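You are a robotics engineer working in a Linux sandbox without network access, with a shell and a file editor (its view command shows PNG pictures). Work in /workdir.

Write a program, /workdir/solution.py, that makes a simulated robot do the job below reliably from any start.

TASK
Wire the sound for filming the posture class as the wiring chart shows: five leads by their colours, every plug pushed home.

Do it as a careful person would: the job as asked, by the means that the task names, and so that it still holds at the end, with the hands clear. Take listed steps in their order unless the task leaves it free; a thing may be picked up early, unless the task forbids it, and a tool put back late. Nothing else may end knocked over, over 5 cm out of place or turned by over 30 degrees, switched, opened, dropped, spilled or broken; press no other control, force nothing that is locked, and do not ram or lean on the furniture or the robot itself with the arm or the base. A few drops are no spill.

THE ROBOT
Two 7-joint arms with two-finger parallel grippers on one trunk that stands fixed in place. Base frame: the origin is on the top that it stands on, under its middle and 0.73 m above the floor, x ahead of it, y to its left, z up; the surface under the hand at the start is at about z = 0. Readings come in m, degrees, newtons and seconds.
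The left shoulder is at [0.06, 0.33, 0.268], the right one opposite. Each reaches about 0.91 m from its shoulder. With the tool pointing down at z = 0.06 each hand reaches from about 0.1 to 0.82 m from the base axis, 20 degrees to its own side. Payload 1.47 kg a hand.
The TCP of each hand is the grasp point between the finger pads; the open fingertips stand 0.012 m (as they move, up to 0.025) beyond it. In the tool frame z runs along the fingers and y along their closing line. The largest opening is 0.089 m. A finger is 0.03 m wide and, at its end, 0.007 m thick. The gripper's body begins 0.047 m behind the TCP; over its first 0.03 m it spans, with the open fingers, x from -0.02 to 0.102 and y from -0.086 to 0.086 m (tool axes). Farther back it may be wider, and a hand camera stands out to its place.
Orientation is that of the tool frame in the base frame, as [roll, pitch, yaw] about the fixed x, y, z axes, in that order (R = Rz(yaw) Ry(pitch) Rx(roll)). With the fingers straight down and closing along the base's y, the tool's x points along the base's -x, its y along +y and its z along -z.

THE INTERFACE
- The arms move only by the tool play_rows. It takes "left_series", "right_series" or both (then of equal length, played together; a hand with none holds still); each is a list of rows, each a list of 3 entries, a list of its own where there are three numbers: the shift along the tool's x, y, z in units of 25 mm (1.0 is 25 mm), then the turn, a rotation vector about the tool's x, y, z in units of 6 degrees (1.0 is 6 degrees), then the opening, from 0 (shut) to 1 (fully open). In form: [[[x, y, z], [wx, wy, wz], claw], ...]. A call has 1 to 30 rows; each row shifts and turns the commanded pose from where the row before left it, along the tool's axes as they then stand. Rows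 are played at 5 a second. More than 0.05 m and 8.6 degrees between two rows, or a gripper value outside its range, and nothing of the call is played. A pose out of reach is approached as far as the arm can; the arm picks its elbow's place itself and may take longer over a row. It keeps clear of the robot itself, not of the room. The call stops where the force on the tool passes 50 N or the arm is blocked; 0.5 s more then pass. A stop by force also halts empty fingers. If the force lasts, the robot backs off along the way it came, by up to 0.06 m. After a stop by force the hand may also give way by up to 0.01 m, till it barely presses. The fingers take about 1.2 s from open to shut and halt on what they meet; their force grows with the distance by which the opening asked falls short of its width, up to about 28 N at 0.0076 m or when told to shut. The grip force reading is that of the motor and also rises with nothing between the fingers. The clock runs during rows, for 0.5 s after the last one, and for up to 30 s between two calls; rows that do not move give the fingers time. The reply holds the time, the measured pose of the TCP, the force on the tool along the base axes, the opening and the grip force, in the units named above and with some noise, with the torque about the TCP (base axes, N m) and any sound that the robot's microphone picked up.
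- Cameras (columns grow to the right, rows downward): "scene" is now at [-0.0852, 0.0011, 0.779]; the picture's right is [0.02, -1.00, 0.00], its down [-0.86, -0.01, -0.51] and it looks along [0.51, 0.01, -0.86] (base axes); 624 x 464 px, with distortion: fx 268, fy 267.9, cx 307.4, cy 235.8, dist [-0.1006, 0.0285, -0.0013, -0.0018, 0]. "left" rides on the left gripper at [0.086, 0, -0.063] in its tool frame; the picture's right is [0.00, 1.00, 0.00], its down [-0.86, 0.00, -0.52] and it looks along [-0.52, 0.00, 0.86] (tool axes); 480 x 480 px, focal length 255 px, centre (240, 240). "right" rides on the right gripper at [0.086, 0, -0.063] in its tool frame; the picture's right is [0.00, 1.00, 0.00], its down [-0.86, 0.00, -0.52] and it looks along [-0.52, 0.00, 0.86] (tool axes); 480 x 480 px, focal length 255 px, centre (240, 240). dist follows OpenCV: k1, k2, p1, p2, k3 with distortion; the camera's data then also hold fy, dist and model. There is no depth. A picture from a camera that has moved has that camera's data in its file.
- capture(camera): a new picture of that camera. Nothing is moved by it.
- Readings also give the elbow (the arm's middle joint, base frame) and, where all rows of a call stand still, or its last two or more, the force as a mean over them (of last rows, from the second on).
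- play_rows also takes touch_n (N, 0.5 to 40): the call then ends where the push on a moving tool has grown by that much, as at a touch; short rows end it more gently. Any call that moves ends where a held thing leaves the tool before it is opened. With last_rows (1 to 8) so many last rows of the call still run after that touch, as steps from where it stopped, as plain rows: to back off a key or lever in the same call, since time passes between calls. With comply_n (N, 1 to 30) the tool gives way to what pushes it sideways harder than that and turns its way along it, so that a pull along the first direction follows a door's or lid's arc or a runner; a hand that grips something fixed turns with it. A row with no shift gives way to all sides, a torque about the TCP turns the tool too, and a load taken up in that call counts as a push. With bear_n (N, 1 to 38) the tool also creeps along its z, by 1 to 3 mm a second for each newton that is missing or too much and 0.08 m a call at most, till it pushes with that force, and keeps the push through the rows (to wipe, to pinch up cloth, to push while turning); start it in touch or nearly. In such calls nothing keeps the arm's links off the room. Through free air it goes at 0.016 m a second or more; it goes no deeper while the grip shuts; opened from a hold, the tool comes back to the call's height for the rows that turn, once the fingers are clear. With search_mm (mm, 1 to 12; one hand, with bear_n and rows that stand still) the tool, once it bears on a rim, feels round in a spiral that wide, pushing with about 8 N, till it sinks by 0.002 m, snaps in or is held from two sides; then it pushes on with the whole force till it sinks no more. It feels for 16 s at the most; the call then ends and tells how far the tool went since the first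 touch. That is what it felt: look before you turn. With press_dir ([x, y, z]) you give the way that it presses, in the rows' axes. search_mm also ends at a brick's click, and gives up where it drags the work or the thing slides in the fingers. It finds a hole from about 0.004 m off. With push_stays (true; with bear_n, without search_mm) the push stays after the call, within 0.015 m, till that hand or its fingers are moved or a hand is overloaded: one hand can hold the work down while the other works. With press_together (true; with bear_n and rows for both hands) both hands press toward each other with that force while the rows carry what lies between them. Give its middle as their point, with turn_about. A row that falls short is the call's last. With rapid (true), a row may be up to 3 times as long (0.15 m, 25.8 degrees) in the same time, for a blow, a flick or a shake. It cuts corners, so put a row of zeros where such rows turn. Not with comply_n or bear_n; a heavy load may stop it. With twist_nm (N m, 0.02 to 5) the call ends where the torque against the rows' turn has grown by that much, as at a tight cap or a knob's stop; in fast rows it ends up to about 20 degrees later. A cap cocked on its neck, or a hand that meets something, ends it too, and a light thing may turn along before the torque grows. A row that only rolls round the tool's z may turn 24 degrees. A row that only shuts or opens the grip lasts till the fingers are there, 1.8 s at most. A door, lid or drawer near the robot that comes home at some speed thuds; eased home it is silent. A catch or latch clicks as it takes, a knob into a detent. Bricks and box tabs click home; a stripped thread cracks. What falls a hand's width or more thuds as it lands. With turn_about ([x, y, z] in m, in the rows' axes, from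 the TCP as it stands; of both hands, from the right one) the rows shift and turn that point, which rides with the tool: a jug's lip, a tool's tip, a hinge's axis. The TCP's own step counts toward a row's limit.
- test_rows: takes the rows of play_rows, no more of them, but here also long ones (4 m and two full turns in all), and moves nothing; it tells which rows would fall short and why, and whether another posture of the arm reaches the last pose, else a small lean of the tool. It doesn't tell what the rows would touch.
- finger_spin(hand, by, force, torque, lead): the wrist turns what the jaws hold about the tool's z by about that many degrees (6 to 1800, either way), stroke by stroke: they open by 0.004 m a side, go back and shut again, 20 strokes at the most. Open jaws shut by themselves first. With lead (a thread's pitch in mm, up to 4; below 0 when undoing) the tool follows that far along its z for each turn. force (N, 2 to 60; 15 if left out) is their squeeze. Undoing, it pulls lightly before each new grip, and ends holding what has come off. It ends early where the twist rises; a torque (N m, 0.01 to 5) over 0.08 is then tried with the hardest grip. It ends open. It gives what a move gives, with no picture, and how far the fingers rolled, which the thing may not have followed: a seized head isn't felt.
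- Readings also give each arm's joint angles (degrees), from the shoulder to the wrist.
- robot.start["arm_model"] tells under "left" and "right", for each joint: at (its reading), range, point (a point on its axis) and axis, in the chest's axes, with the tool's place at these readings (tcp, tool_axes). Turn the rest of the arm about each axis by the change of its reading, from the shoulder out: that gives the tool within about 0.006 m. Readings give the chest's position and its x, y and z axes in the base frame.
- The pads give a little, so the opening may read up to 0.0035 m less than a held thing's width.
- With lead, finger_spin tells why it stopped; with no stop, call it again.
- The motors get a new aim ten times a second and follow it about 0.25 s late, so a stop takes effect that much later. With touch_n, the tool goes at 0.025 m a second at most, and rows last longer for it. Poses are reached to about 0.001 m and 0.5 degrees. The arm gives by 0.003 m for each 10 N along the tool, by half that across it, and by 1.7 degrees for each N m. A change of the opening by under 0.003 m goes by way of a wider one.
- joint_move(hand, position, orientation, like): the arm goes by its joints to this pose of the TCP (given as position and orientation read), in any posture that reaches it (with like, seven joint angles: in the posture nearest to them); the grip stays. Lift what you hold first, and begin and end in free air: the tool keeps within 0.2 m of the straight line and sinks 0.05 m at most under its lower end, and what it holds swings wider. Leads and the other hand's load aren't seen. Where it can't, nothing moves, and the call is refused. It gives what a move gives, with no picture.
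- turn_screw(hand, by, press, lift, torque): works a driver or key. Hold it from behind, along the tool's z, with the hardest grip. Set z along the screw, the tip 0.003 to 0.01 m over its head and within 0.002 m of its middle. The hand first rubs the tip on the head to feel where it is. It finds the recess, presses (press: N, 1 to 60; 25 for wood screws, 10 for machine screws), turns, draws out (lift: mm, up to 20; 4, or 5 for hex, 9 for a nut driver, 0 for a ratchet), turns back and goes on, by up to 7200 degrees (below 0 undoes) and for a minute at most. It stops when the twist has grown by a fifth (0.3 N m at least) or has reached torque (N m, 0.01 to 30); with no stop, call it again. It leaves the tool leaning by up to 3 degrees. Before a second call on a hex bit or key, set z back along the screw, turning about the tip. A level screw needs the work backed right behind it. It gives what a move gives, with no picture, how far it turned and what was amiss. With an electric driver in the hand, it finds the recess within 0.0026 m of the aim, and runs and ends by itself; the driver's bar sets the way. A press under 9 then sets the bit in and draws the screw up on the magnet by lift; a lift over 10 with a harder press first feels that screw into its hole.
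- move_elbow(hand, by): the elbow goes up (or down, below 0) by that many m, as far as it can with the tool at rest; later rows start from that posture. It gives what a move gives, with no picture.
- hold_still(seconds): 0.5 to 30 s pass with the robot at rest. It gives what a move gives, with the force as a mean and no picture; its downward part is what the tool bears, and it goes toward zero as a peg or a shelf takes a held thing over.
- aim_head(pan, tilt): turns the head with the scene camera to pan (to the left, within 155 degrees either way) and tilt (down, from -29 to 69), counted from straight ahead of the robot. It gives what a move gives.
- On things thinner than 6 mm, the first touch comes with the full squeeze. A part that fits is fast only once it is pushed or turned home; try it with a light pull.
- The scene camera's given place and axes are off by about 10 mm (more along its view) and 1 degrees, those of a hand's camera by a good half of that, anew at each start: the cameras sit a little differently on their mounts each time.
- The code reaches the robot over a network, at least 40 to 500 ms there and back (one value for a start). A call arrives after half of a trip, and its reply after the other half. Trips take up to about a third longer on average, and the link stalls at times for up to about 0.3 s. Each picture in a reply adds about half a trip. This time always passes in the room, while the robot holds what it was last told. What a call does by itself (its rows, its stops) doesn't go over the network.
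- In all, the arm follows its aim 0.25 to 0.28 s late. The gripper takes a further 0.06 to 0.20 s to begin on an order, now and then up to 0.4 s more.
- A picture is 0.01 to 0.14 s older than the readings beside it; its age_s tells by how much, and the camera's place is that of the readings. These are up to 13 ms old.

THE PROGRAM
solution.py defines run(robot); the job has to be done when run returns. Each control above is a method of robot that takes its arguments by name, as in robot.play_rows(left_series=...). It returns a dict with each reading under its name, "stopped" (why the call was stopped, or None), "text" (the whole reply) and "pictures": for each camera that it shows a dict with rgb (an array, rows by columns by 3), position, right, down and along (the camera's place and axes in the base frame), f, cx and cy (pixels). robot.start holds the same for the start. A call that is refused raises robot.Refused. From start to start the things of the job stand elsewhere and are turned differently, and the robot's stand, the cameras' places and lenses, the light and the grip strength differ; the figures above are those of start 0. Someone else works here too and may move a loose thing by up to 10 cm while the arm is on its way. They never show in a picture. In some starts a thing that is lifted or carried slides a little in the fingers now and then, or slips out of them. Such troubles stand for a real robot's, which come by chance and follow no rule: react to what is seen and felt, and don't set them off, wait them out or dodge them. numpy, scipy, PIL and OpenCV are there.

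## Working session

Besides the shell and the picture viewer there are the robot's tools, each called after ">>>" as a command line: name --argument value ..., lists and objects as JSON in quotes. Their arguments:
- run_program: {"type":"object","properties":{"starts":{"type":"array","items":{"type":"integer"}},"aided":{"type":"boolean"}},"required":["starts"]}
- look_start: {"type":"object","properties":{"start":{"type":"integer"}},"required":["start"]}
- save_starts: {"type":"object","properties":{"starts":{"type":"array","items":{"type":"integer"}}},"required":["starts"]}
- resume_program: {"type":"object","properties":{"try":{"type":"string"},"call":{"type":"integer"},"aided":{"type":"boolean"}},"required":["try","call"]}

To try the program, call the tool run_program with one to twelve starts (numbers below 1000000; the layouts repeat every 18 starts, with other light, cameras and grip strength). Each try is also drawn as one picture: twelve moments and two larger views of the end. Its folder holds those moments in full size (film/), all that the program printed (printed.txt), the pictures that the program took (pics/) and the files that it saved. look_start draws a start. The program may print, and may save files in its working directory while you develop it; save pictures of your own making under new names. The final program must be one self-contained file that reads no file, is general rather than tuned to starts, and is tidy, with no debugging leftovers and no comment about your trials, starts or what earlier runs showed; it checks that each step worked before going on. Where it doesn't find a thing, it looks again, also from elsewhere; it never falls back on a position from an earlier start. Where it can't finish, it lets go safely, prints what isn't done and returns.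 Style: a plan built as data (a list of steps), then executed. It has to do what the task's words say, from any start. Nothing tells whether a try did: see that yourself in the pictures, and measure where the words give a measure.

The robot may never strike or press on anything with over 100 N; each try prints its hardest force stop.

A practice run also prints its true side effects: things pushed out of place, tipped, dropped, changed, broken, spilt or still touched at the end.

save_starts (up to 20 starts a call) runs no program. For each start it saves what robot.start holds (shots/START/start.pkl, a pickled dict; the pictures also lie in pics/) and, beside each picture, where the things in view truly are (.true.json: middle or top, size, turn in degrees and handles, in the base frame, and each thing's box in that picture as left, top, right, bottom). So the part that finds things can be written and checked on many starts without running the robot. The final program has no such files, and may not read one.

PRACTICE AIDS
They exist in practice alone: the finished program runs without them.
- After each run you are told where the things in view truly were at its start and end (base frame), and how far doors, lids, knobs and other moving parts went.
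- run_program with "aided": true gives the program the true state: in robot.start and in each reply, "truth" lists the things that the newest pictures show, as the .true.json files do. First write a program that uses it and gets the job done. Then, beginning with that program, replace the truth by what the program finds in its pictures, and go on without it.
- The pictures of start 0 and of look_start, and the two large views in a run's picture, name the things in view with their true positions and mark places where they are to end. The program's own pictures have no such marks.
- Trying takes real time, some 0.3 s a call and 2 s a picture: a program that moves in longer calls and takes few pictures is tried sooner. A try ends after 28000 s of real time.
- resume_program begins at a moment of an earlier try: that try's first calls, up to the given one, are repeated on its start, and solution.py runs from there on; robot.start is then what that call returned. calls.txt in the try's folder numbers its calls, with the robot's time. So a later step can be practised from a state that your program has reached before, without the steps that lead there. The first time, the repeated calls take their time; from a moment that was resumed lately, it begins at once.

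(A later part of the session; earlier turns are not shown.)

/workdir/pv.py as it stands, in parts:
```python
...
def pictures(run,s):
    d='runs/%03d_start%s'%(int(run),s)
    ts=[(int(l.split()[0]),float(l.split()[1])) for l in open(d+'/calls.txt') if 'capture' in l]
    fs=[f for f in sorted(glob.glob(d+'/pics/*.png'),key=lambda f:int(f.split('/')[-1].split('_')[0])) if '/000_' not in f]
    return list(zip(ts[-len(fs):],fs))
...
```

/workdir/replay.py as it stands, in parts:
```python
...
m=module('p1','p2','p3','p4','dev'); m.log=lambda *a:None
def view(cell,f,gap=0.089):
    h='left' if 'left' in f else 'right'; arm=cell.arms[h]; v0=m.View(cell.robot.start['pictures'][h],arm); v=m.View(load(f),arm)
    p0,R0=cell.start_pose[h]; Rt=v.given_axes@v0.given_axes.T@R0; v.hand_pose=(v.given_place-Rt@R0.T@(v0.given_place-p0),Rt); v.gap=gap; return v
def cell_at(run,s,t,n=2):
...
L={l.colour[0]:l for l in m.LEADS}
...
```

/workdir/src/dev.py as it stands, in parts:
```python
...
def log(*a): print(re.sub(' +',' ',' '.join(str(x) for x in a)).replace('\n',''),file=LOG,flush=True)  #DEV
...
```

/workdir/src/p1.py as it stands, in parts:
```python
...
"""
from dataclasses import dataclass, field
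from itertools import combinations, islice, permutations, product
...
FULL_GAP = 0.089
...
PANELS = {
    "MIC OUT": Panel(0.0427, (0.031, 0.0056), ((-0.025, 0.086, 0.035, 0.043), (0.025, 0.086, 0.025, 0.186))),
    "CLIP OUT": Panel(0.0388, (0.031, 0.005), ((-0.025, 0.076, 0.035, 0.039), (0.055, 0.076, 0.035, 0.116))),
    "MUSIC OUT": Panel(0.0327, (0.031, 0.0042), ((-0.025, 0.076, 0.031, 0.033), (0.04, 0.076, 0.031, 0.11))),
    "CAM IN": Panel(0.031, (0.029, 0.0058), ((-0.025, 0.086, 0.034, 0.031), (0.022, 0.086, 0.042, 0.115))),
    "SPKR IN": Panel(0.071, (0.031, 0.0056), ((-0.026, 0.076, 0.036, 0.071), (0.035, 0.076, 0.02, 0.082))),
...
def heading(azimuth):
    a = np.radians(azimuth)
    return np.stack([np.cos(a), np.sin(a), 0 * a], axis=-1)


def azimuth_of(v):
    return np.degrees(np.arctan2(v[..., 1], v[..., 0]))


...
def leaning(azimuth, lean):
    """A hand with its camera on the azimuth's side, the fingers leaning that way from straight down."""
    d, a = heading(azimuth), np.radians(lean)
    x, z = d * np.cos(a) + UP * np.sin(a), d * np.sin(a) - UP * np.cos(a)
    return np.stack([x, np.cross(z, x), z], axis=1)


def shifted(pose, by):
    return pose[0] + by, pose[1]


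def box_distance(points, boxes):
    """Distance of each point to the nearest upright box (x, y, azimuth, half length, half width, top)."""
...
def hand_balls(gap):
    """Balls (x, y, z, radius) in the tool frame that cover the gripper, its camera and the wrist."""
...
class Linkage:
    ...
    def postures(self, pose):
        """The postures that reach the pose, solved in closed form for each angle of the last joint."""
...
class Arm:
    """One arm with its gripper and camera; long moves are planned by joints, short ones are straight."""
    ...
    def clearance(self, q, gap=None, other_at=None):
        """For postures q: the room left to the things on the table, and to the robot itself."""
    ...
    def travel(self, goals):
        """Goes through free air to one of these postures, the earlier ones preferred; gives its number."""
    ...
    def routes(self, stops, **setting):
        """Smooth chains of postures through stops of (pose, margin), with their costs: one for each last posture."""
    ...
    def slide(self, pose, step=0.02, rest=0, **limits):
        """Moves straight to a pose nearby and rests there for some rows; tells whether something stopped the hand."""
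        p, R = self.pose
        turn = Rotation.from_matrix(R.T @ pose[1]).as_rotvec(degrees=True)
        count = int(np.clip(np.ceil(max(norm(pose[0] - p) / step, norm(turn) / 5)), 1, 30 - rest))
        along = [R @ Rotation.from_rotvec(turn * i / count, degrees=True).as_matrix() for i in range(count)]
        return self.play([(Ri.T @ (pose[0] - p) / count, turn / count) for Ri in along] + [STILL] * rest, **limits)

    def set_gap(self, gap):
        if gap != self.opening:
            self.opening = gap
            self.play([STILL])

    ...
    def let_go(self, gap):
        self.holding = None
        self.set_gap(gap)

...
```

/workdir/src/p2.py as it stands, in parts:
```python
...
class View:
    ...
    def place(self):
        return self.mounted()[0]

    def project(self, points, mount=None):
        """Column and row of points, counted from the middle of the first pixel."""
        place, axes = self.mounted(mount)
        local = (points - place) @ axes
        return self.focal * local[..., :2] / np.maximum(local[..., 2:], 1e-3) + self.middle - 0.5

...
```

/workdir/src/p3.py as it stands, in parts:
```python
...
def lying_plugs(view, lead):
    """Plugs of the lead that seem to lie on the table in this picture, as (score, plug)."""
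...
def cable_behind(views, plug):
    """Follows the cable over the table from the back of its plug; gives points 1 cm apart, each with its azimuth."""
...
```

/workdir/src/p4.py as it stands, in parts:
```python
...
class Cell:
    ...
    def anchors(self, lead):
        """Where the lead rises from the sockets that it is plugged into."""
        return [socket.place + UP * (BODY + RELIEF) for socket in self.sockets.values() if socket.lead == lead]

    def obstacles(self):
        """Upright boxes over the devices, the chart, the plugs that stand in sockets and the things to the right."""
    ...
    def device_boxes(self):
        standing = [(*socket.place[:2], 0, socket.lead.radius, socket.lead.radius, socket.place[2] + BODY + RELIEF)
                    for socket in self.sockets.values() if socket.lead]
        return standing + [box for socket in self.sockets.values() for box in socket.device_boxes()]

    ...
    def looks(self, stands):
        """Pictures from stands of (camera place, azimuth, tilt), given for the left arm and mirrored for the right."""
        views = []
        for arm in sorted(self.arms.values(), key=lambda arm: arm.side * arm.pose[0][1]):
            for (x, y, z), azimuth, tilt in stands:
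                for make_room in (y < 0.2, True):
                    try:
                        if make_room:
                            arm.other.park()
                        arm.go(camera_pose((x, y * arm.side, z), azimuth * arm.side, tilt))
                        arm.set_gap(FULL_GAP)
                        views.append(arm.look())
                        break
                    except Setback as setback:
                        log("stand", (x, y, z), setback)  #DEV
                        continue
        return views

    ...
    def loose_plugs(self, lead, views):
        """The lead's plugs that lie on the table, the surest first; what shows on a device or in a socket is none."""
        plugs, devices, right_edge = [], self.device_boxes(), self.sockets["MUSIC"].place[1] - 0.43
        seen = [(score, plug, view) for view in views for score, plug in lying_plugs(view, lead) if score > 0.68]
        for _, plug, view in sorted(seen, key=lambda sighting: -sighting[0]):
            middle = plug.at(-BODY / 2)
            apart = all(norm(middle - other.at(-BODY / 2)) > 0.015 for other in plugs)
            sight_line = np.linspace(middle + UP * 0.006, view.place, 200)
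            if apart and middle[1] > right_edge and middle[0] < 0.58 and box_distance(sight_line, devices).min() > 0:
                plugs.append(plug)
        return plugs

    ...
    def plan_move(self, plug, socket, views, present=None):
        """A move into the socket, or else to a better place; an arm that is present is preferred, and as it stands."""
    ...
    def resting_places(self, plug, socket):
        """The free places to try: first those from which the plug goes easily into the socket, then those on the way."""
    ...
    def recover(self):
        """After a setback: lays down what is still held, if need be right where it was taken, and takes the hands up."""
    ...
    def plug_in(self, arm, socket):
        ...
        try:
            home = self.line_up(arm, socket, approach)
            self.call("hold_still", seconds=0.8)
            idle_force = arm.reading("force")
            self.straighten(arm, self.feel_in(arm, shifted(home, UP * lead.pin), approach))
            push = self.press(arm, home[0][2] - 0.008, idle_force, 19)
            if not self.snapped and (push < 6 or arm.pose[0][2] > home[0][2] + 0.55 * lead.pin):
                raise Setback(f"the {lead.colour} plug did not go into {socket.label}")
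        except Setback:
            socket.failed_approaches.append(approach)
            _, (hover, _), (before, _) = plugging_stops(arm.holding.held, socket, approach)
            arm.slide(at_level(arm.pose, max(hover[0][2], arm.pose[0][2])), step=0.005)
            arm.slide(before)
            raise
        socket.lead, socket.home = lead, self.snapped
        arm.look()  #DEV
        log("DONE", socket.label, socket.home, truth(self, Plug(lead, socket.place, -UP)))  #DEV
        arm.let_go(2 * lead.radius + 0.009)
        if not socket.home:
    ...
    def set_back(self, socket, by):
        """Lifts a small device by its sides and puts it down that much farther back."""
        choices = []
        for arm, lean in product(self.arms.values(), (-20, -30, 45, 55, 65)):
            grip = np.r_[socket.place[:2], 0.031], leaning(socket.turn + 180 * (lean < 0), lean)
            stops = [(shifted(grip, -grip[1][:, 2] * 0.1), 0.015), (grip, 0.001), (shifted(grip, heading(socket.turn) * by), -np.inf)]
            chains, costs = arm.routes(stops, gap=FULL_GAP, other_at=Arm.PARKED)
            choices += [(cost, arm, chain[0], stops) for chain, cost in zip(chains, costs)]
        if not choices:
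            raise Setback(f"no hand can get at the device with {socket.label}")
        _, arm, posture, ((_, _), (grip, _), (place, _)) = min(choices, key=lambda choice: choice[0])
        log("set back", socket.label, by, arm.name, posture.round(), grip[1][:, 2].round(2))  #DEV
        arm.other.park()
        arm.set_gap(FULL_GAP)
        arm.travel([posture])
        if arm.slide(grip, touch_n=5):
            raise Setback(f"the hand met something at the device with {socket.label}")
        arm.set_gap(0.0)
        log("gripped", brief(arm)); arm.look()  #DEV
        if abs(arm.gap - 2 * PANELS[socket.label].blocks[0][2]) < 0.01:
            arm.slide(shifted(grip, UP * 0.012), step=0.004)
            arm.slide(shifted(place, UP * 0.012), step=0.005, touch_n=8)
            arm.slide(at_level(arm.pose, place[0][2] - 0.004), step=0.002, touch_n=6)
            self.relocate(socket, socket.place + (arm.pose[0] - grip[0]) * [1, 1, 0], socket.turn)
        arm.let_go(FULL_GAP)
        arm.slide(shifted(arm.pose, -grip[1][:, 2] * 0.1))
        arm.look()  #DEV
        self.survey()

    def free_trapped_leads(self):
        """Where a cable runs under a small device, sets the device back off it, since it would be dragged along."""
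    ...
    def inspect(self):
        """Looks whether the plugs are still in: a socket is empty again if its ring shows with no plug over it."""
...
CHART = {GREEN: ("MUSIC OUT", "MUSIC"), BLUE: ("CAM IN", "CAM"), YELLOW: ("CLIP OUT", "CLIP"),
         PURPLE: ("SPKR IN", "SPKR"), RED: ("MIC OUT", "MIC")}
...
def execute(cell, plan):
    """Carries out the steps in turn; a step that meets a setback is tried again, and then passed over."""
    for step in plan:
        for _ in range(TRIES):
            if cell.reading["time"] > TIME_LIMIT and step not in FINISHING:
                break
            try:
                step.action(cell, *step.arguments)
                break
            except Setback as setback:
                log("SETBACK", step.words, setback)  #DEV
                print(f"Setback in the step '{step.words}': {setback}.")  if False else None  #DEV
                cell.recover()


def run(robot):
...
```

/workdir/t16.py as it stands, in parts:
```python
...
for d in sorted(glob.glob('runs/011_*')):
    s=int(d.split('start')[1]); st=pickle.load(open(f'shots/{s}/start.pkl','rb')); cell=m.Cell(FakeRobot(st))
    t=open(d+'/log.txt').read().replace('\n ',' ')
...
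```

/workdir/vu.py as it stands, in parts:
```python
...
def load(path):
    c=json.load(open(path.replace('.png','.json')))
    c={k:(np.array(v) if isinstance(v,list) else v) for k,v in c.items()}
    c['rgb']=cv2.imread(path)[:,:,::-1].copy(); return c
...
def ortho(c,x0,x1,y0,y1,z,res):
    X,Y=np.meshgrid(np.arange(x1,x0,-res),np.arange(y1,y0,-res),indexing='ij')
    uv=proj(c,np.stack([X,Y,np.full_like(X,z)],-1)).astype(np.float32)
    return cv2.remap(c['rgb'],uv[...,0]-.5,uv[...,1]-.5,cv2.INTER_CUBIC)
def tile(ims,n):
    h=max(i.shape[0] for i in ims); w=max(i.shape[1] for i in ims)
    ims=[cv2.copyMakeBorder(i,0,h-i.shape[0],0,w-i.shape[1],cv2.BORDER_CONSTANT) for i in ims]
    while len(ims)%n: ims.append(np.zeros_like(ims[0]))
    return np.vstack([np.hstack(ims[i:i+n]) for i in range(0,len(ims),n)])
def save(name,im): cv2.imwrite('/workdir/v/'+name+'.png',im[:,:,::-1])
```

```bash
cd /workdir && cat sb.py lg.py pv.py off.py; python3 sb.py 18 | cut -c1-200 | head -90
```

```text
import sys,glob,re
for d in sorted(glob.glob('runs/%03d_*'%int(sys.argv[1])),key=lambda d:int(d.split('start')[1])):
    t=0; out=[]
    for l in open(d+'/log.txt'):
        if l.startswith('=='): t=l.split()[-1]
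        if l.startswith('SETBACK') or 'EMPTY' in l or (l.startswith('DONE') and 'False' in l): out.append(f'  {float(t):.0f} '+re.sub(r'SETBACK |plug the |lead into |the ','',l.strip())[:95])
    print(d[5:],'refused',open(d+'/log.txt').read().count('refused joint'),'lays',open(d+'/log.txt').read().count('\nlay ')); print('\n'.join(out)) if out else 0
# lg.py RUN start:time[:n] ... -> log of the attempt(s) beginning at that time
import sys,glob
for a in sys.argv[2:]:
    a=a.split(':'); t=float(a[1]); n=int(a[2]) if len(a)>2 else 1; k=0; print('---',a)
    for l in open('runs/%03d_start%s/log.txt'%(int(sys.argv[1]),a[0])):
        if l.startswith('==') and float(l.split()[-1])>=t-1: k+=1
        if 0<k<=n or (t==0 and k==0): print(l.rstrip()[:200])
# pv.py RUN cols size  start:time[:n][:o] ...   -> the n pictures from that time on (o = top-down ortho)
import sys,glob,cv2
from vu import *
def pictures(run,s):
    d='runs/%03d_start%s'%(int(run),s)
    ts=[(int(l.split()[0]),float(l.split()[1])) for l in open(d+'/calls.txt') if 'capture' in l]
    fs=[f for f in sorted(glob.glob(d+'/pics/*.png'),key=lambda f:int(f.split('/')[-1].split('_')[0])) if '/000_' not in f]
    return list(zip(ts[-len(fs):],fs))
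if __name__=='__main__':
  ims=[]; size=int(sys.argv[3])
  for a in sys.argv[4:]:
    a=a.split(':'); P=pictures(sys.argv[1],a[0]); n=int(a[2]) if len(a)>2 else 1
    sel=[p for p in P if p[0][1]>=float(a[1])][:n] if n>0 else [p for p in P if p[0][1]<=float(a[1])][n:]
    for (c,t),f in sel:
        im=cv2.imread(f)[:,:,::-1]
        if len(a)>3 and a[3]=='c': im=im[60:330,105:375]
        if len(a)>3 and a[3]=='h': im=im[170:440,105:375]
        im=cv2.resize((255*(im/255.)**.85).astype(np.uint8),(size,size),interpolation=cv2.INTER_AREA if size<len(im) else cv2.INTER_CUBIC).copy()
        cv2.putText(im,f'{a[0]} t{t:.0f} c{c} '+f.split('/')[-1][:-4],(3,14),0,0.5,(255,0,255),1); ims.append(im)
  save('a',tile(ims,int(sys.argv[2])))
import pickle,numpy as np,types,time,cv2
from vu import save,tile
np.set_printoptions(precision=4,suppress=True,linewidth=170)
def module(*parts):
    m=types.ModuleType('m'); import sys; sys.modules['m']=m
    exec(compile(''.join(open('/workdir/src/%s.py'%p).read() for p in parts),'sol','exec'),m.__dict__); return m
class FakeRobot:
    class Refused(Exception): pass
    def __init__(s,start): s.start=start
def survey(m,path):
    start,out,truth=pickle.load(open(path,'rb'))
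    cell=m.Cell(FakeRobot(start)); views=[]
    for h in m.HANDS: views.append(m.View(start['pictures'][h],cell.arms[h]))
    for h,r in out:
        cell.reading=r; views.append(m.View(r['pictures'][h],cell.arms[h]))
    return cell,views,truth
018_start1 refused 3 lays 11
  163 green MUSIC no hand can get at green plug
  173 green MUSIC no hand can get at green plug
  429 yellow CLIP OUT right arm has no clear way
  874 purple SPKR IN purple plug could not be taken so that it fits SPKR IN
  1227 purple SPKR IN purple plug could not be taken so that it fits SPKR IN
  1594 green MUSIC no hand can get at green plug
  1597 green MUSIC no hand can get at green plug
018_start2 refused 19 lays 9
  197 purple SPKR IN no hand can get at purple plug
  229 purple SPKR IN right arm has no clear way
  491 green MUSIC no hand can get at green plug
  540 green MUSIC no hand can get at green plug
018_start3 refused 1 lays 4
018_start4 refused 4 lays 1
  157 green MUSIC no hand can get at green plug
  166 green MUSIC no hand can get at green plug
  329 yellow CLIP OUT no hand can get at yellow plug
  339 yellow CLIP OUT no hand can get at yellow plug
  343 yellow CLIP no hand can get at yellow plug
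  347 yellow CLIP no hand can get at yellow plug
  784 yellow CLIP OUT no hand can get at yellow plug
  784 EMPTY AGAIN CAM IN
018_start5 refused 2 lays 0
  183 green MUSIC no hand can get at green plug
  196 green MUSIC no hand can get at green plug
  259 DONE CAM False TRUE [ 3. -1.4 4.9] tilt 9
  351 yellow CLIP OUT no hand can get at yellow plug
  363 yellow CLIP OUT no hand can get at yellow plug
  443 purple SPKR IN no hand can get at purple plug
  455 purple SPKR IN no hand can get at purple plug
  609 red MIC left arm has no clear way
018_start6 refused 15 lays 5
  0 free ends that are tucked in there is no free place for purple plug
  0 free ends that are tucked in there is no free place for purple plug
  692 purple SPKR IN right arm was stopped on its way: stopped (right hand): held thing left tool; co
  784 purple SPKR IN right arm was stopped on its way: stopped (right hand): held thing left tool; co
  831 purple SPKR hand met something over purple plug
  871 purple SPKR hand met something over purple plug
  969 red MIC OUT left arm has no clear way
018_start7 refused 1 lays 5
  85 green MUSIC OUT no hand can get at green plug
  127 green MUSIC OUT no hand can get at green plug
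  797 DONE SPKR False TRUE [0.8 0.1 2.7] tilt 1
018_start10 refused 3 lays 3
  145 green MUSIC no hand can get at green plug
  154 green MUSIC no hand can get at green plug
  546 purple SPKR no hand can get at purple plug
  558 purple SPKR no hand can get at purple plug
  743 green MUSIC green plug does not stay put over MUSIC
  870 purple SPKR no hand can get at purple plug
  879 purple SPKR no hand can get at purple plug
018_start11 refused 1 lays 9
  990 purple SPKR pin did not find hole
  1350 red MIC OUT left arm has no clear way
  1469 red MIC hand met something over red plug
  1503 red MIC fingers shut to 0 mm on red plug
  1549 red MIC hand met something over red plug
  1571 red MIC hand met something over red plug
  1612 red MIC hand met something over red plug
018_start12 refused 2 lays 2
  552 yellow CLIP OUT left arm has no clear way
  569 yellow CLIP OUT left arm has no clear way
  1015 yellow CLIP OUT no hand can get at yellow plug
  1018 yellow CLIP OUT no hand can get at yellow plug
  1026 yellow CLIP OUT no hand can get at yellow plug
  1030 yellow CLIP OUT no hand can get at yellow plug
018_start13 refused 2 lays 14
  751 purple SPKR IN purple plug could not be taken so that it fits SPKR IN
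  897 purple SPKR IN purple plug could not be taken so that it fits SPKR IN
  1264 purple SPKR IN purple plug could not be taken so that it fits SPKR IN
018_start16 refused 4 lays 7
  196 green MUSIC OUT pin did not find hole
  518 green MUSIC no hand can get at green plug
  530 green MUSIC no hand can get at green plug
  533 blue CAM IN right arm has no clear way
  546 blue CAM IN right arm has no clear way
  1042 purple SPKR right arm has no clear way
  1104 purple SPKR pin did not find hole
```

```bash
cd /workdir && cat > t22.py <<'E'
from replay import *
for a in sys.argv[2:]:
    s,t,c=a.split(':'); cell=cell_at(int(sys.argv[1]),int(s),float(t)); lead=L[c]
    P=cell.loose_plugs(lead,cell.views)[:2-len(cell.anchors(lead))]
    for p in P:
        labs=[l for l in m.CHART[lead] if not cell.sockets[l].lead]
        lab=min(labs,key=lambda l:abs(cell.sockets[l].place[1]-p.shoulder[1])); so=cell.sockets[lab]
        t0=time.time()
        try: mv=cell.plan_move(p,so,cell.views); r=(mv.arm.name,mv.grasp,mv.approach,round(mv.cost,1))
        except m.Setback as e: r=e; mv=None
        print(a,lab,p.shoulder.round(3),round(m.azimuth_of(p.direction)),r,'cable pts',len(list(m.cable_behind(cell.views,p))),'%.1fs'%(time.time()-t0))
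        if mv and mv.approach is None:
            t0=time.time(); R=cell.resting_places(p,so); print('    rest',[(x.shoulder[:2].round(3).tolist(),round(m.azimuth_of(x.direction))) for x in R[:3]],len(R),'%.1fs'%(time.time()-t0))
E
python3 t22.py 18 4:157:g 4:329:y 5:183:g 5:351:y 5:443:p 10:145:g 10:546:p 1:163:g 12:1015:y 7:85:g 16:518:g 2:197:p 2:491:g 2>&1 | cut -c1-220
```

```text
4:157:g MUSIC [ 0.304 -0.113  0.006] -80 ('left', G(22,0,0,18), None, np.float64(6.6)) cable pts 5 0.6s
    rest [([0.211, 0.001], -130), ([0.255, -0.111], -105), ([0.139, 0.001], -130)] 425 6.9s
4:329:y CLIP [ 0.111 -0.221  0.006] -90 ('left', G(137,0,0,0)C, None, np.float64(8.5)) cable pts 22 3.5s
    rest [([0.19, -0.212], -140), ([0.19, -0.185], -140), ([0.19, -0.158], -140)] 425 11.2s
4:329:y CLIP OUT [0.128 0.281 0.006] 90 ('left', G(118,0,30,0)C, None, np.float64(8.9)) cable pts 22 3.0s
    rest [([0.154, 0.248], 140), ([0.154, 0.275], 140), ([0.234, 0.308], 115)] 425 7.3s
5:183:g MUSIC [ 0.354 -0.228  0.006] -80 ('right', G(6,0,50,0), None, np.float64(2.3)) cable pts 17 0.5s
    rest [([0.193, -0.026], -130), ([0.193, -0.053], -130), ([0.132, -0.098], -160)] 425 8.4s
5:351:y CLIP OUT [0.118 0.233 0.006] 100 ('right', G(138,0,0,0)C, None, np.float64(6.5)) cable pts 22 3.2s
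    rest [([0.176, 0.225], 125), ([0.221, 0.229], 100), ([0.14, 0.252], 125)] 425 6.9s
5:351:y CLIP [ 0.209 -0.261  0.006] -80 ('right', G(22,-6,50,0), 0, np.float64(17.3)) cable pts 22 0.3s
5:443:p SPKR [0.296 0.332 0.008] 90 ('right', G(22,0,50,0), -15, np.float64(11.5)) cable pts 6 0.5s
5:443:p SPKR [ 0.335 -0.211  0.008] -80 ('left', G(57,0,0,0)C, None, np.float64(14.6)) cable pts 6 0.7s
    rest [([0.319, -0.22], -80), ([0.309, -0.219], -105), ([0.334, -0.209], -30)] 425 6.3s
10:145:g MUSIC [ 0.362 -0.199  0.006] -70 ('right', G(22,6,50,0), -45, np.float64(14.5)) cable pts 9 0.3s
10:546:p SPKR [ 0.332 -0.473  0.008] 100 no hand can get at the purple plug cable pts 6 0.1s
1:163:g MUSIC [ 0.351 -0.256  0.006] -90 ('left', G(22,0,50,0), 0, np.float64(10.3)) cable pts 6 0.6s
12:1015:y CLIP OUT [0.108 0.407 0.006] 140 ('right', G(237,0,30,0)C, None, np.float64(7.3)) cable pts 22 2.9s
    rest [([0.244, 0.383], 140), ([0.262, 0.383], 140), ([0.244, 0.356], 140)] 425 6.3s
7:85:g MUSIC OUT [0.339 0.085 0.006] 90 ('left', G(137,180,0,0)C, None, np.float64(5.2)) cable pts 14 1.2s
    rest [([0.198, 0.092], 115), ([0.198, 0.119], 115), ([0.207, 0.121], 90)] 425 6.9s
16:518:g MUSIC [ 0.285 -0.241  0.006] -130 ('left', G(33,180,0,10), None, np.float64(5.6)) cable pts 2 1.4s
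    rest [([0.247, -0.188], -130), ([0.309, -0.273], -105), ([0.327, -0.273], -105)] 425 9.6s
2:197:p SPKR [0.306 0.129 0.008] 80 ('right', G(22,0,50,0), -15, np.float64(14.8)) cable pts 22 0.6s
2:197:p SPKR IN [ 0.171 -0.388  0.008] -130 ('right', G(22,0,50,0), None, np.float64(16.6)) cable pts 8 0.9s
    rest [([0.283, -0.377], -130), ([0.283, -0.35], -130), ([0.291, -0.381], -105)] 425 7.0s
2:491:g MUSIC [ 0.193 -0.254  0.006] -110 ('right', G(6,0,50,0), None, np.float64(6.7)) cable pts 9 1.1s
    rest [([0.307, -0.3], -110), ([0.289, -0.273], -110), ([0.263, -0.295], -135)] 425 9.2s
```

```bash
cd /workdir && python3 pv.py 18 2 480 10:546:2 && python3 - <<'E'
from replay import *
import json
cell=cell_at(18,10,546); print(cell.sockets['MUSIC'].place)
for v in cell.views:
    for sc,p in m.lying_plugs(v,m.PURPLE): print(v.arm.name,round(sc,2),p.shoulder.round(3),round(m.azimuth_of(p.direction)),v.project(p.shoulder).round())
for s in range(18):
    T=json.load(open(f'shots/{s}/pics/000_scene.true.json')) if os.path.exists(f'shots/{s}/pics/000_scene.true.json') else None
    if T is None: print(os.listdir(f'shots/{s}'),os.listdir(f'shots/{s}/pics')); break
    T=T if isinstance(T,list) else T['things']
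    mx=[t for t in T if 'mixer' in t['name']][0]['centre']
    print(s,[(t['name'][:10],np.round(np.array(t['centre'])-[0,mx[1],0],3).tolist()[:2],t.get('size'),t.get('yaw')) for t in T if 'roller' in t['name']], 'min plug y', round(min(t['centre'][1] for t in T if 'plug' in t['name'])-mx[1],3))
E
```

```text
[ 0.4161 -0.0585  0.0481]
right 0.75 [ 0.332 -0.473  0.008] 100 [ 62. 240.]
right 0.72 [0.378 0.024 0.008] 90 [397. 271.]
left 0.69 [0.377 0.027 0.008] 90 [122. 272.]Traceback (most recent call last):
  File "<stdin>", line 10, in <module>
IndexError: list index out of range
```

View /workdir/v/a.png

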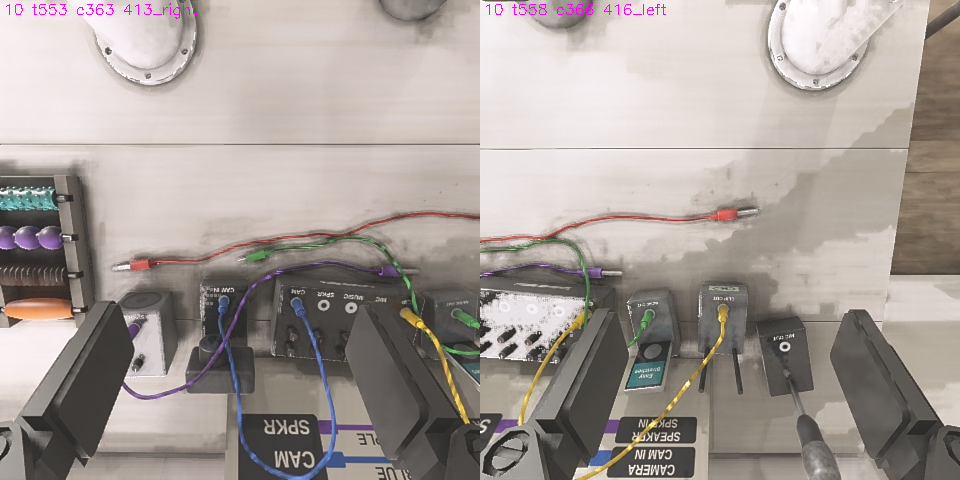

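```bash
cd /workdir && python3 - <<'E'
import json,glob,numpy as np
for s in range(18):
    T={}
    for f in glob.glob(f'shots/{s}/**/*.true.json',recursive=True):
        d=json.load(open(f)); d=d if isinstance(d,list) else d['things']
        for t in d: T[t['name']+str(np.round(t['centre'],2))]=t
    T=list(T.values())
    if s==0: print([t['name'] for t in T])
    mx=[t for t in T if 'sound' in t['name'] or 'mix' in t['name']]
    my=mx[0]['centre'][1] if mx else 0
    print(s,'mix',round(my,3),[(t['name'][:12],np.round(np.array(t['centre'])-[0,my,0],3).tolist()[:2],t.get('size'),t.get('yaw')) for t in T if not any(k in t['name'] for k in('plug','lead','mix','chart')) and t['centre'][1]<my-.3], 'plug', round(min(t['centre'][1] for t in T if 'plug' in t['name'])-my,3))
E
```

```text
['red lead', 'red plug', 'red plug', 'yellow lead', 'yellow plug', 'yellow plug', 'green lead', 'green plug', 'green plug', 'blue lead', 'blue plug', 'blue plug', 'purple lead', 'purple plug', 'purple plug', 'video camera']
0 mix 0 [] plug -0.337
1 mix 0 [] plug -0.385
2 mix 0 [('barrel rolle', [0.27, -0.685], [0.03, 0.03, 0.118], -180.0)] plug -0.373
3 mix 0 [] plug -0.272
4 mix 0 [] plug -0.301
5 mix 0 [] plug -0.338
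6 mix 0 [] plug -0.322
7 mix 0 [] plug -0.377
8 mix 0 [('monitor spea', [0.442, -0.387], [0.072, 0.1, 0.082], -95.0)] plug -0.353
9 mix 0 [] plug -0.386
10 mix 0 [] plug -0.37
11 mix 0 [] plug -0.28
12 mix 0 [] plug -0.263
13 mix 0 [] plug -0.423
14 mix 0 [] plug -0.39
15 mix 0 [] plug -0.331
16 mix 0 [] plug -0.357
17 mix 0 [] plug -0.23
```

```bash
cd /workdir && cat > t23.py <<'E'
# roller: edge from the scene picture; montage of top-down views of the right side
from vu import *
import pickle,json,glob
import inspect,vu
print(inspect.getsource(vu)[:1800])
E
python3 t23.py; ls runs/018_start10 | head; cat runs/018_start10/printed.txt | head -20; grep -l roller -r runs/018_start10 | head
```

```text
import numpy as np, cv2, json, pickle
def load(path):
    c=json.load(open(path.replace('.png','.json')))
    c={k:(np.array(v) if isinstance(v,list) else v) for k,v in c.items()}
    c['rgb']=cv2.imread(path)[:,:,::-1].copy(); return c
def proj(c,P):
    d=np.asarray(P,float)-c['position']; z=d@c['along']
    x=d@c['right']/z; y=d@c['down']/z
    if 'dist' in c:
        k1,k2,p1,p2,k3=c['dist']; r=x*x+y*y; f=1+k1*r+k2*r*r
        x,y=x*f+2*p1*x*y+p2*(r+2*x*x), y*f+p1*(r+2*y*y)+2*p2*x*y
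    return np.stack([c['f']*x+c['cx'],c.get('fy',c['f'])*y+c['cy']],-1)
def ray(c,uv):
    d=c['along']+c['right']*(uv[0]-c['cx'])/c['f']+c['down']*(uv[1]-c['cy'])/c['f']; return d/np.linalg.norm(d)
def ortho(c,x0,x1,y0,y1,z,res):
    X,Y=np.meshgrid(np.arange(x1,x0,-res),np.arange(y1,y0,-res),indexing='ij')
    uv=proj(c,np.stack([X,Y,np.full_like(X,z)],-1)).astype(np.float32)
    return cv2.remap(c['rgb'],uv[...,0]-.5,uv[...,1]-.5,cv2.INTER_CUBIC)
def tile(ims,n):
    h=max(i.shape[0] for i in ims); w=max(i.shape[1] for i in ims)
    ims=[cv2.copyMakeBorder(i,0,h-i.shape[0],0,w-i.shape[1],cv2.BORDER_CONSTANT) for i in ims]
    while len(ims)%n: ims.append(np.zeros_like(ims[0]))
    return np.vstack([np.hstack(ims[i:i+n]) for i in range(0,len(ims),n)])
def save(name,im): cv2.imwrite('/workdir/v/'+name+'.png',im[:,:,::-1])

calls.txt
film
film.png
log.txt
pics
printed.txt
solution.py
home 9 not: ['SPKR'] setbacks 7
```

```bash
cd /workdir && cat > t23.py <<'E'
from vu import *
import glob
ims=[]
for s in range(18):
    st=pickle.load(open(f'shots/{s}/start.pkl','rb')); c={k:(np.array(v) if isinstance(v,list) else v) for k,v in st['pictures']['scene'].items()}
    im=ortho(c,0.1,0.55,-0.75,-0.2,0.02,0.002).copy()
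    for y in (-.4,-.5): x=int((-0.2-y)/.002); cv2.line(im,(x,0),(x,225),(255,0,0),1)
    T=[]
    for f in glob.glob(f'shots/{s}/**/*.true.json',recursive=True):
        d=json.load(open(f)); T+=d if isinstance(d,list) else d['things']
    cv2.putText(im,str(s),(3,14),0,.5,(255,0,255),1); ims.append(im)
save('a',tile(ims,6))
E
python3 t23.py; grep -h "" /dev/null; python3 - <<'E'
import pickle,glob
for f in sorted(glob.glob('/workdir/v/cell18_*.pkl')):
    K,A=pickle.load(open(f,'rb')); print(f[-8:],K['MUSIC'][0].round(3),K['SPKR IN'][0].round(3))
E
```

```text
18_1.pkl [ 0.407 -0.065  0.048] [ 0.416 -0.344  0.067]
8_10.pkl [ 0.416 -0.059  0.048] [ 0.436 -0.35   0.071]
8_12.pkl [0.401 0.037 0.049] [ 0.426 -0.255  0.072]
8_16.pkl [ 0.414 -0.059  0.049] [ 0.487 -0.337  0.07 ]
18_2.pkl [ 0.414 -0.118  0.048] [ 0.473 -0.405  0.07 ]
18_3.pkl [ 0.399 -0.017  0.048] [ 0.426 -0.307  0.071]
18_4.pkl [ 0.345 -0.014  0.049] [ 0.365 -0.303  0.071]
18_5.pkl [ 0.412 -0.058  0.048] [ 0.412 -0.346  0.073]
18_7.pkl [ 0.415 -0.11   0.048] [ 0.418 -0.379  0.069]
```

View /workdir/v/a.png

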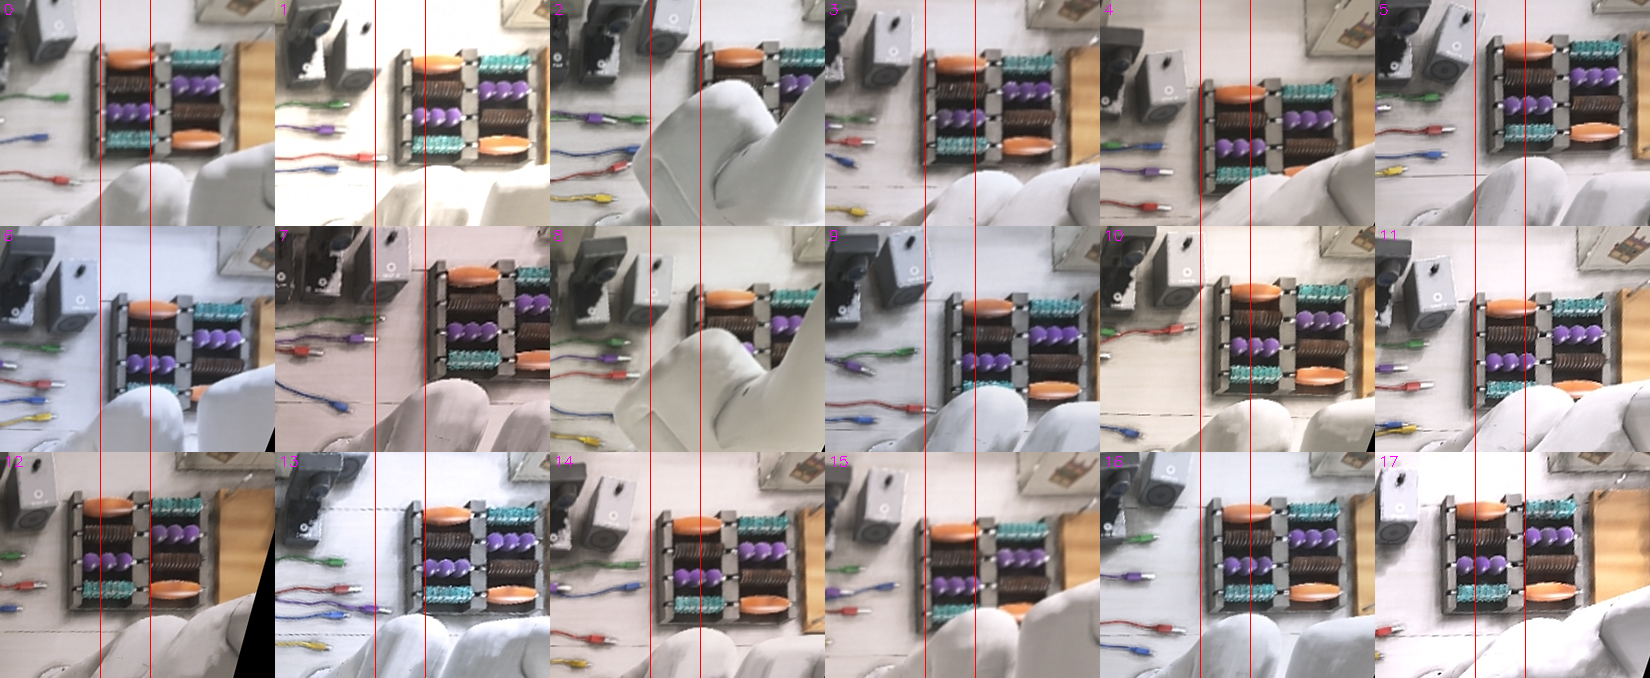

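```bash
cd /workdir && python3 - <<'E'
import re
p='src/p4.py'; s=open(p).read()
s=s.replace('''        """The lead's plugs that lie on the table, the surest first; what shows on a device or in a socket is none."""
        plugs, devices, right_edge = [], self.device_boxes(), self.sockets["MUSIC"].place[1] - 0.43
''','''        """The lead's plugs that lie on the table, the surest first; what shows on other things or in a socket is none."""
        plugs, things = [], self.obstacles()
''')
s=s.replace("if apart and middle[1] > right_edge and middle[0] < 0.58 and box_distance(sight_line, devices).min() > 0:","if apart and box_distance(sight_line, things).min() > 0:")
open(p,'w').write(s)
E
cat > t24.py <<'E'
from replay import *
class Stop(Exception): pass
for s in map(int,sys.argv[1:]):
    cell=cell_at(18,s,0); t0=[float(l.split()[-1]) for l in open(f'runs/018_start{s}/log.txt') if l.startswith('==')][0]
    P=pictures(18,s); V=[view(cell,f) for (c,tt),f in P if abs(load(f)['position'][2]-.38)<.01 and abs(load(f)['position'][0]-.25)<.02][:2]
    cell.looks=lambda st:V
    def lg(*a): print('  ',*a); raise Stop
    m.log=lg
    try: cell.free_trapped_leads(); print(s,'none',[len(cell.loose_plugs(l,V)) for l in m.LEADS])
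    except Stop: print(s,'above')
    except m.Setback as e: print(s,e)
    m.log=lambda *a:None
E
python3 t24.py 1 2 3 4 5 6 7 10 11 12 13 16 2>&1 | tail -30
```

```text
1 none [2, 2, 2, 2, 2]
2 none [2, 2, 2, 2, 2]
3 none [2, 2, 2, 2, 2]
4 none [2, 2, 2, 2, 2]
5 none [2, 2, 2, 2, 2]
6 no hand can get at the device with CLIP OUT
7 none [2, 2, 1, 2, 2]
10 none [2, 1, 2, 2, 2]
11 none [2, 2, 2, 1, 2]
12 none [2, 2, 2, 2, 2]
13 none [2, 2, 2, 2, 2]
   set back CAM IN 0.022284750301990106 left [ 66.  34.   1.  89. -25.  52. -94.] [ 0.34  0.03 -0.94]
16 above
```

```bash
cd /workdir && cat > t25.py <<'E'
from replay import *
cell=cell_at(18,6,0); so=cell.sockets['CLIP OUT']
for k,x in cell.sockets.items(): print(k,x.place.round(3),x.turn)
for arm in cell.arms.values():
  for lean in (-10,-20,-30,-40,45,55,65):
    grip = np.r_[so.place[:2], 0.031], m.leaning(so.turn + 180 * (lean < 0), lean)
    out=[]
    for ps in (m.shifted(grip, -grip[1][:, 2] * 0.1),grip,m.shifted(grip,m.heading(so.turn)*.04)):
        q=arm.linkage.postures(ps)
        if not len(q): out.append('ik'); continue
        th,ro=arm.clearance(q,gap=.089,other_at=m.Arm.PARKED); out.append((round(th.max(),3),round(ro.max(),3)))
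    B=m.hand_balls(.089); d=m.box_distance(grip[0]+B[:,:3]@grip[1].T,cell.obstacles())-B[:,3]
    print(arm.name,lean,out,B[d.argmin()],round(d.min(),4))
E
python3 t25.py; python3 pv.py 18 2 600 6:0:2; ls runs/021* runs/022* | head -30; cat runs/022*/log.txt | cut -c1-160 | head -30
```

```text
CLIP [0.349 0.024 0.049] 2.5
MUSIC OUT [0.373 0.113 0.032] -12.5
MIC [ 0.35  -0.014  0.049] 2.5
CLIP OUT [0.365 0.202 0.04 ] 0.0
MUSIC [ 0.351 -0.052  0.049] 0.0
MIC OUT [0.495 0.278 0.043] -25.0
SPKR [ 0.352 -0.09   0.049] 2.5
CAM [ 0.353 -0.128  0.049] 2.5
CAM IN [ 0.364 -0.235  0.029] 0.0
SPKR IN [ 0.367 -0.344  0.07 ] 2.5
left -10 [(np.float64(0.055), np.float64(0.103)), (np.float64(-0.004), np.float64(0.097)), (np.float64(-0.003), np.float64(0.128))] [ 0.008  -0.0505  0.008   0.008 ] -0.0042
left -20 [(np.float64(0.06), np.float64(0.051)), (np.float64(-0.004), np.float64(0.08)), (np.float64(0.002), np.float64(0.109))] [ 0.008  -0.0505  0.008   0.008 ] -0.0038
left -30 ['ik', (np.float64(-0.004), np.float64(0.071)), (np.float64(0.004), np.float64(0.105))] [ 0.008  -0.0505 -0.008   0.008 ] -0.0044
left -40 ['ik', (np.float64(-0.004), np.float64(0.043)), (np.float64(0.002), np.float64(0.075))] [ 0.008  -0.0505 -0.008   0.008 ] -0.0044
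left 45 ['ik', (np.float64(-0.004), np.float64(0.031)), (np.float64(0.0), np.float64(0.061))] [-0.008   0.0505 -0.008   0.008 ] -0.0044
left 55 ['ik', (np.float64(-0.004), np.float64(0.015)), 'ik'] [-0.008   0.0505 -0.008   0.008 ] -0.0045
left 65 ['ik', (np.float64(-0.005), np.float64(0.005)), (np.float64(-0.006), np.float64(0.03))] [-0.008   0.0505 -0.008   0.008 ] -0.0046
right -10 [(np.float64(0.055), np.float64(0.052)), (np.float64(-0.004), np.float64(0.067)), (np.float64(-0.003), np.float64(0.104))] [ 0.008  -0.0505  0.008   0.008 ] -0.0042
right -20 [(np.float64(0.061), np.float64(0.008)), (np.float64(-0.004), np.float64(0.031)), (np.float64(0.002), np.float64(0.066))] [ 0.008  -0.0505  0.008   0.008 ] -0.0038
right -30 [(np.float64(0.057), np.float64(-0.035)), (np.float64(-0.004), np.float64(0.0)), (np.float64(0.004), np.float64(0.033))] [ 0.008  -0.0505 -0.008   0.008 ] -0.0044
right -40 [(np.float64(0.054), np.float64(-0.055)), (np.float64(-0.004), np.float64(-0.019)), (np.float64(0.002), np.float64(0.009))] [ 0.008  -0.0505 -0.008   0.008 ] -0.0044
right 45 [(np.float64(0.053), np.float64(-0.062)), (np.float64(-0.004), np.float64(-0.023)), (np.float64(0.0), np.float64(0.002))] [-0.008   0.0505 -0.008   0.008 ] -0.0044
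right 55 [(np.float64(0.051), np.float64(-0.051)), (np.float64(-0.004), np.float64(-0.017)), (np.float64(-0.003), np.float64(0.001))] [-0.008   0.0505 -0.008   0.008 ] -0.0045
right 65 [(np.float64(0.05), np.float64(-0.035)), (np.float64(-0.005), np.float64(-0.008)), (np.float64(-0.006), np.float64(0.015))] [-0.008   0.0505 -0.008   0.008 ] -0.0046
runs/021_start16:
calls.txt
film
film.png
pics
printed.txt
solution.py

runs/022_start6:
calls.txt
film
film.png
pics
printed.txt
solution.pycat: 'runs/022*/log.txt': No such file or directory
```

View /workdir/v/a.png

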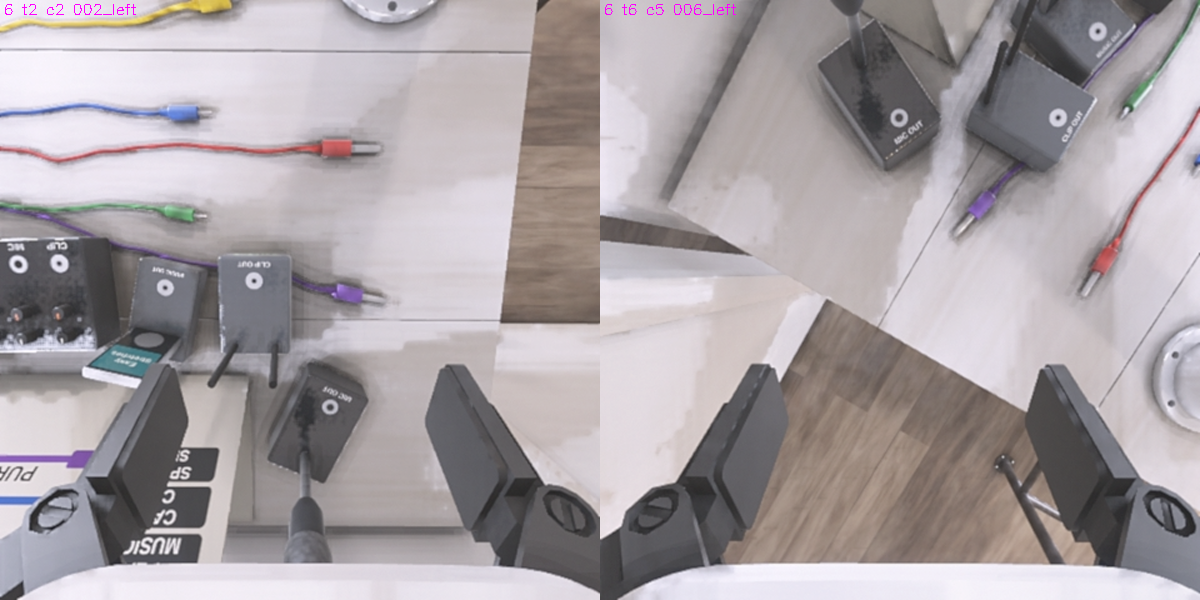

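```bash
cd /workdir && python3 - <<'E'
p='src/p4.py'; s=open(p).read()
s=s.replace('''        choices = []
        for arm, lean in product(self.arms.values(), (-20, -30, 45, 55, 65)):''','''        choices, width = [], 2 * PANELS[socket.label].blocks[0][2]
        for arm, lean in product(self.arms.values(), (-20, -30, 45, 55, 65)):''')
s=s.replace("(grip, 0.001), (shifted(grip, heading(socket.turn) * by), -np.inf)]\n            chains, costs = arm.routes(stops, gap=FULL_GAP, other_at=Arm.PARKED)","(grip, -0.002), (shifted(grip, heading(socket.turn) * by), -np.inf)]\n            chains, costs = arm.routes(stops, gap=width + 0.008, other_at=Arm.PARKED)")
s=s.replace('''        arm.set_gap(FULL_GAP)
        arm.travel([posture])
        if arm.slide(grip, touch_n=5):''','''        arm.set_gap(width + 0.008)
        arm.travel([posture])
        if arm.slide(grip, touch_n=5):''')
s=s.replace("if abs(arm.gap - 2 * PANELS[socket.label].blocks[0][2]) < 0.01:","if abs(arm.gap - width) < 0.01:")
s=s.replace('''        arm.let_go(FULL_GAP)
        arm.slide(shifted(arm.pose, -grip''','''        arm.let_go(width + 0.008)
        arm.slide(shifted(arm.pose, -grip''')
s=s.replace('''                    except Setback as setback:
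                        log("stand", (x, y, z), setback)  #DEV
                        continue''','''                    except Setback:
                        log("stand", (x, y, z))  #DEV
                        continue''')
s=s.replace('''                except Setback as setback:
                    log("recover:", setback)  #DEV
''','''                except Setback:
                    log("recover: no place")  #DEV
''')
s=s.replace('''                print(f"Setback in the step '{step.words}': {setback}.")  if False else None  #DEV
                cell.recover()
''','''                print(f"Setback in the step '{step.words}': {setback}.")
                with suppress(Setback):
                    cell.recover()
''')
open(p,'w').write(s)
p='src/p1.py'; s=open(p).read()
s=s.replace("from dataclasses import","from contextlib import suppress\nfrom dataclasses import")
open(p,'w').write(s)
E
python3 t24.py 6 16; python3 build.py; python3 lint.py | grep -v "unused local"; cat runs/021_start16/printed.txt | head -20 | cut -c1-200
```

```text
   set back CLIP OUT 0.042 right [ 67.  26.   1. 103. -27.  47. -94.] [ 0.34 -0.   -0.94]
6 above
   set back CAM IN 0.022284750301990106 left [ 66.  34.   1.  89. -25.  52. -94.] [ 0.34  0.03 -0.94]
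16 above
1697 lines
unused globals {'run'}
foreign attrs on self/arm/cell/socket: set()
0 [0.3972, -0.313, 0.026] [-0.8, 0.7, -0.6] [('video', [0.435, -0.225, 0.059], -86.0)]
1 [0.3866, -0.3138, 0.0277] [2.2, 2.9, 0.7] [('video', [0.434, -0.225, 0.058], -86.0)]
2 [0.3771, -0.3154, 0.0282] [3.7, 2.3, -0.2] [('video', [0.431, -0.229, 0.058], -83.0)]
3 [0.3637, -0.3192, 0.0274] [2.7, 2.2, 0.4] [('video', [0.42, -0.236, 0.058], -86.0)]
4 [0.3506, -0.3215, 0.0273] [2.9, 0.4, -0.9] [('video', [0.41, -0.242, 0.058], -88.0)]
5 [0.3393, -0.3232, 0.0273] [2.9, 1.0, 0.9] [('video', [0.402, -0.246, 0.058], -90.0)]
6 [0.3267, -0.3257, 0.0264] [3.1, 0.3, 0.1] [('video', [0.391, -0.252, 0.058], -93.0)]
7 [0.3158, -0.3273, 0.0269] [3.5, -0.5, 0.0] [('video', [0.382, -0.256, 0.059], -95.0)]
```

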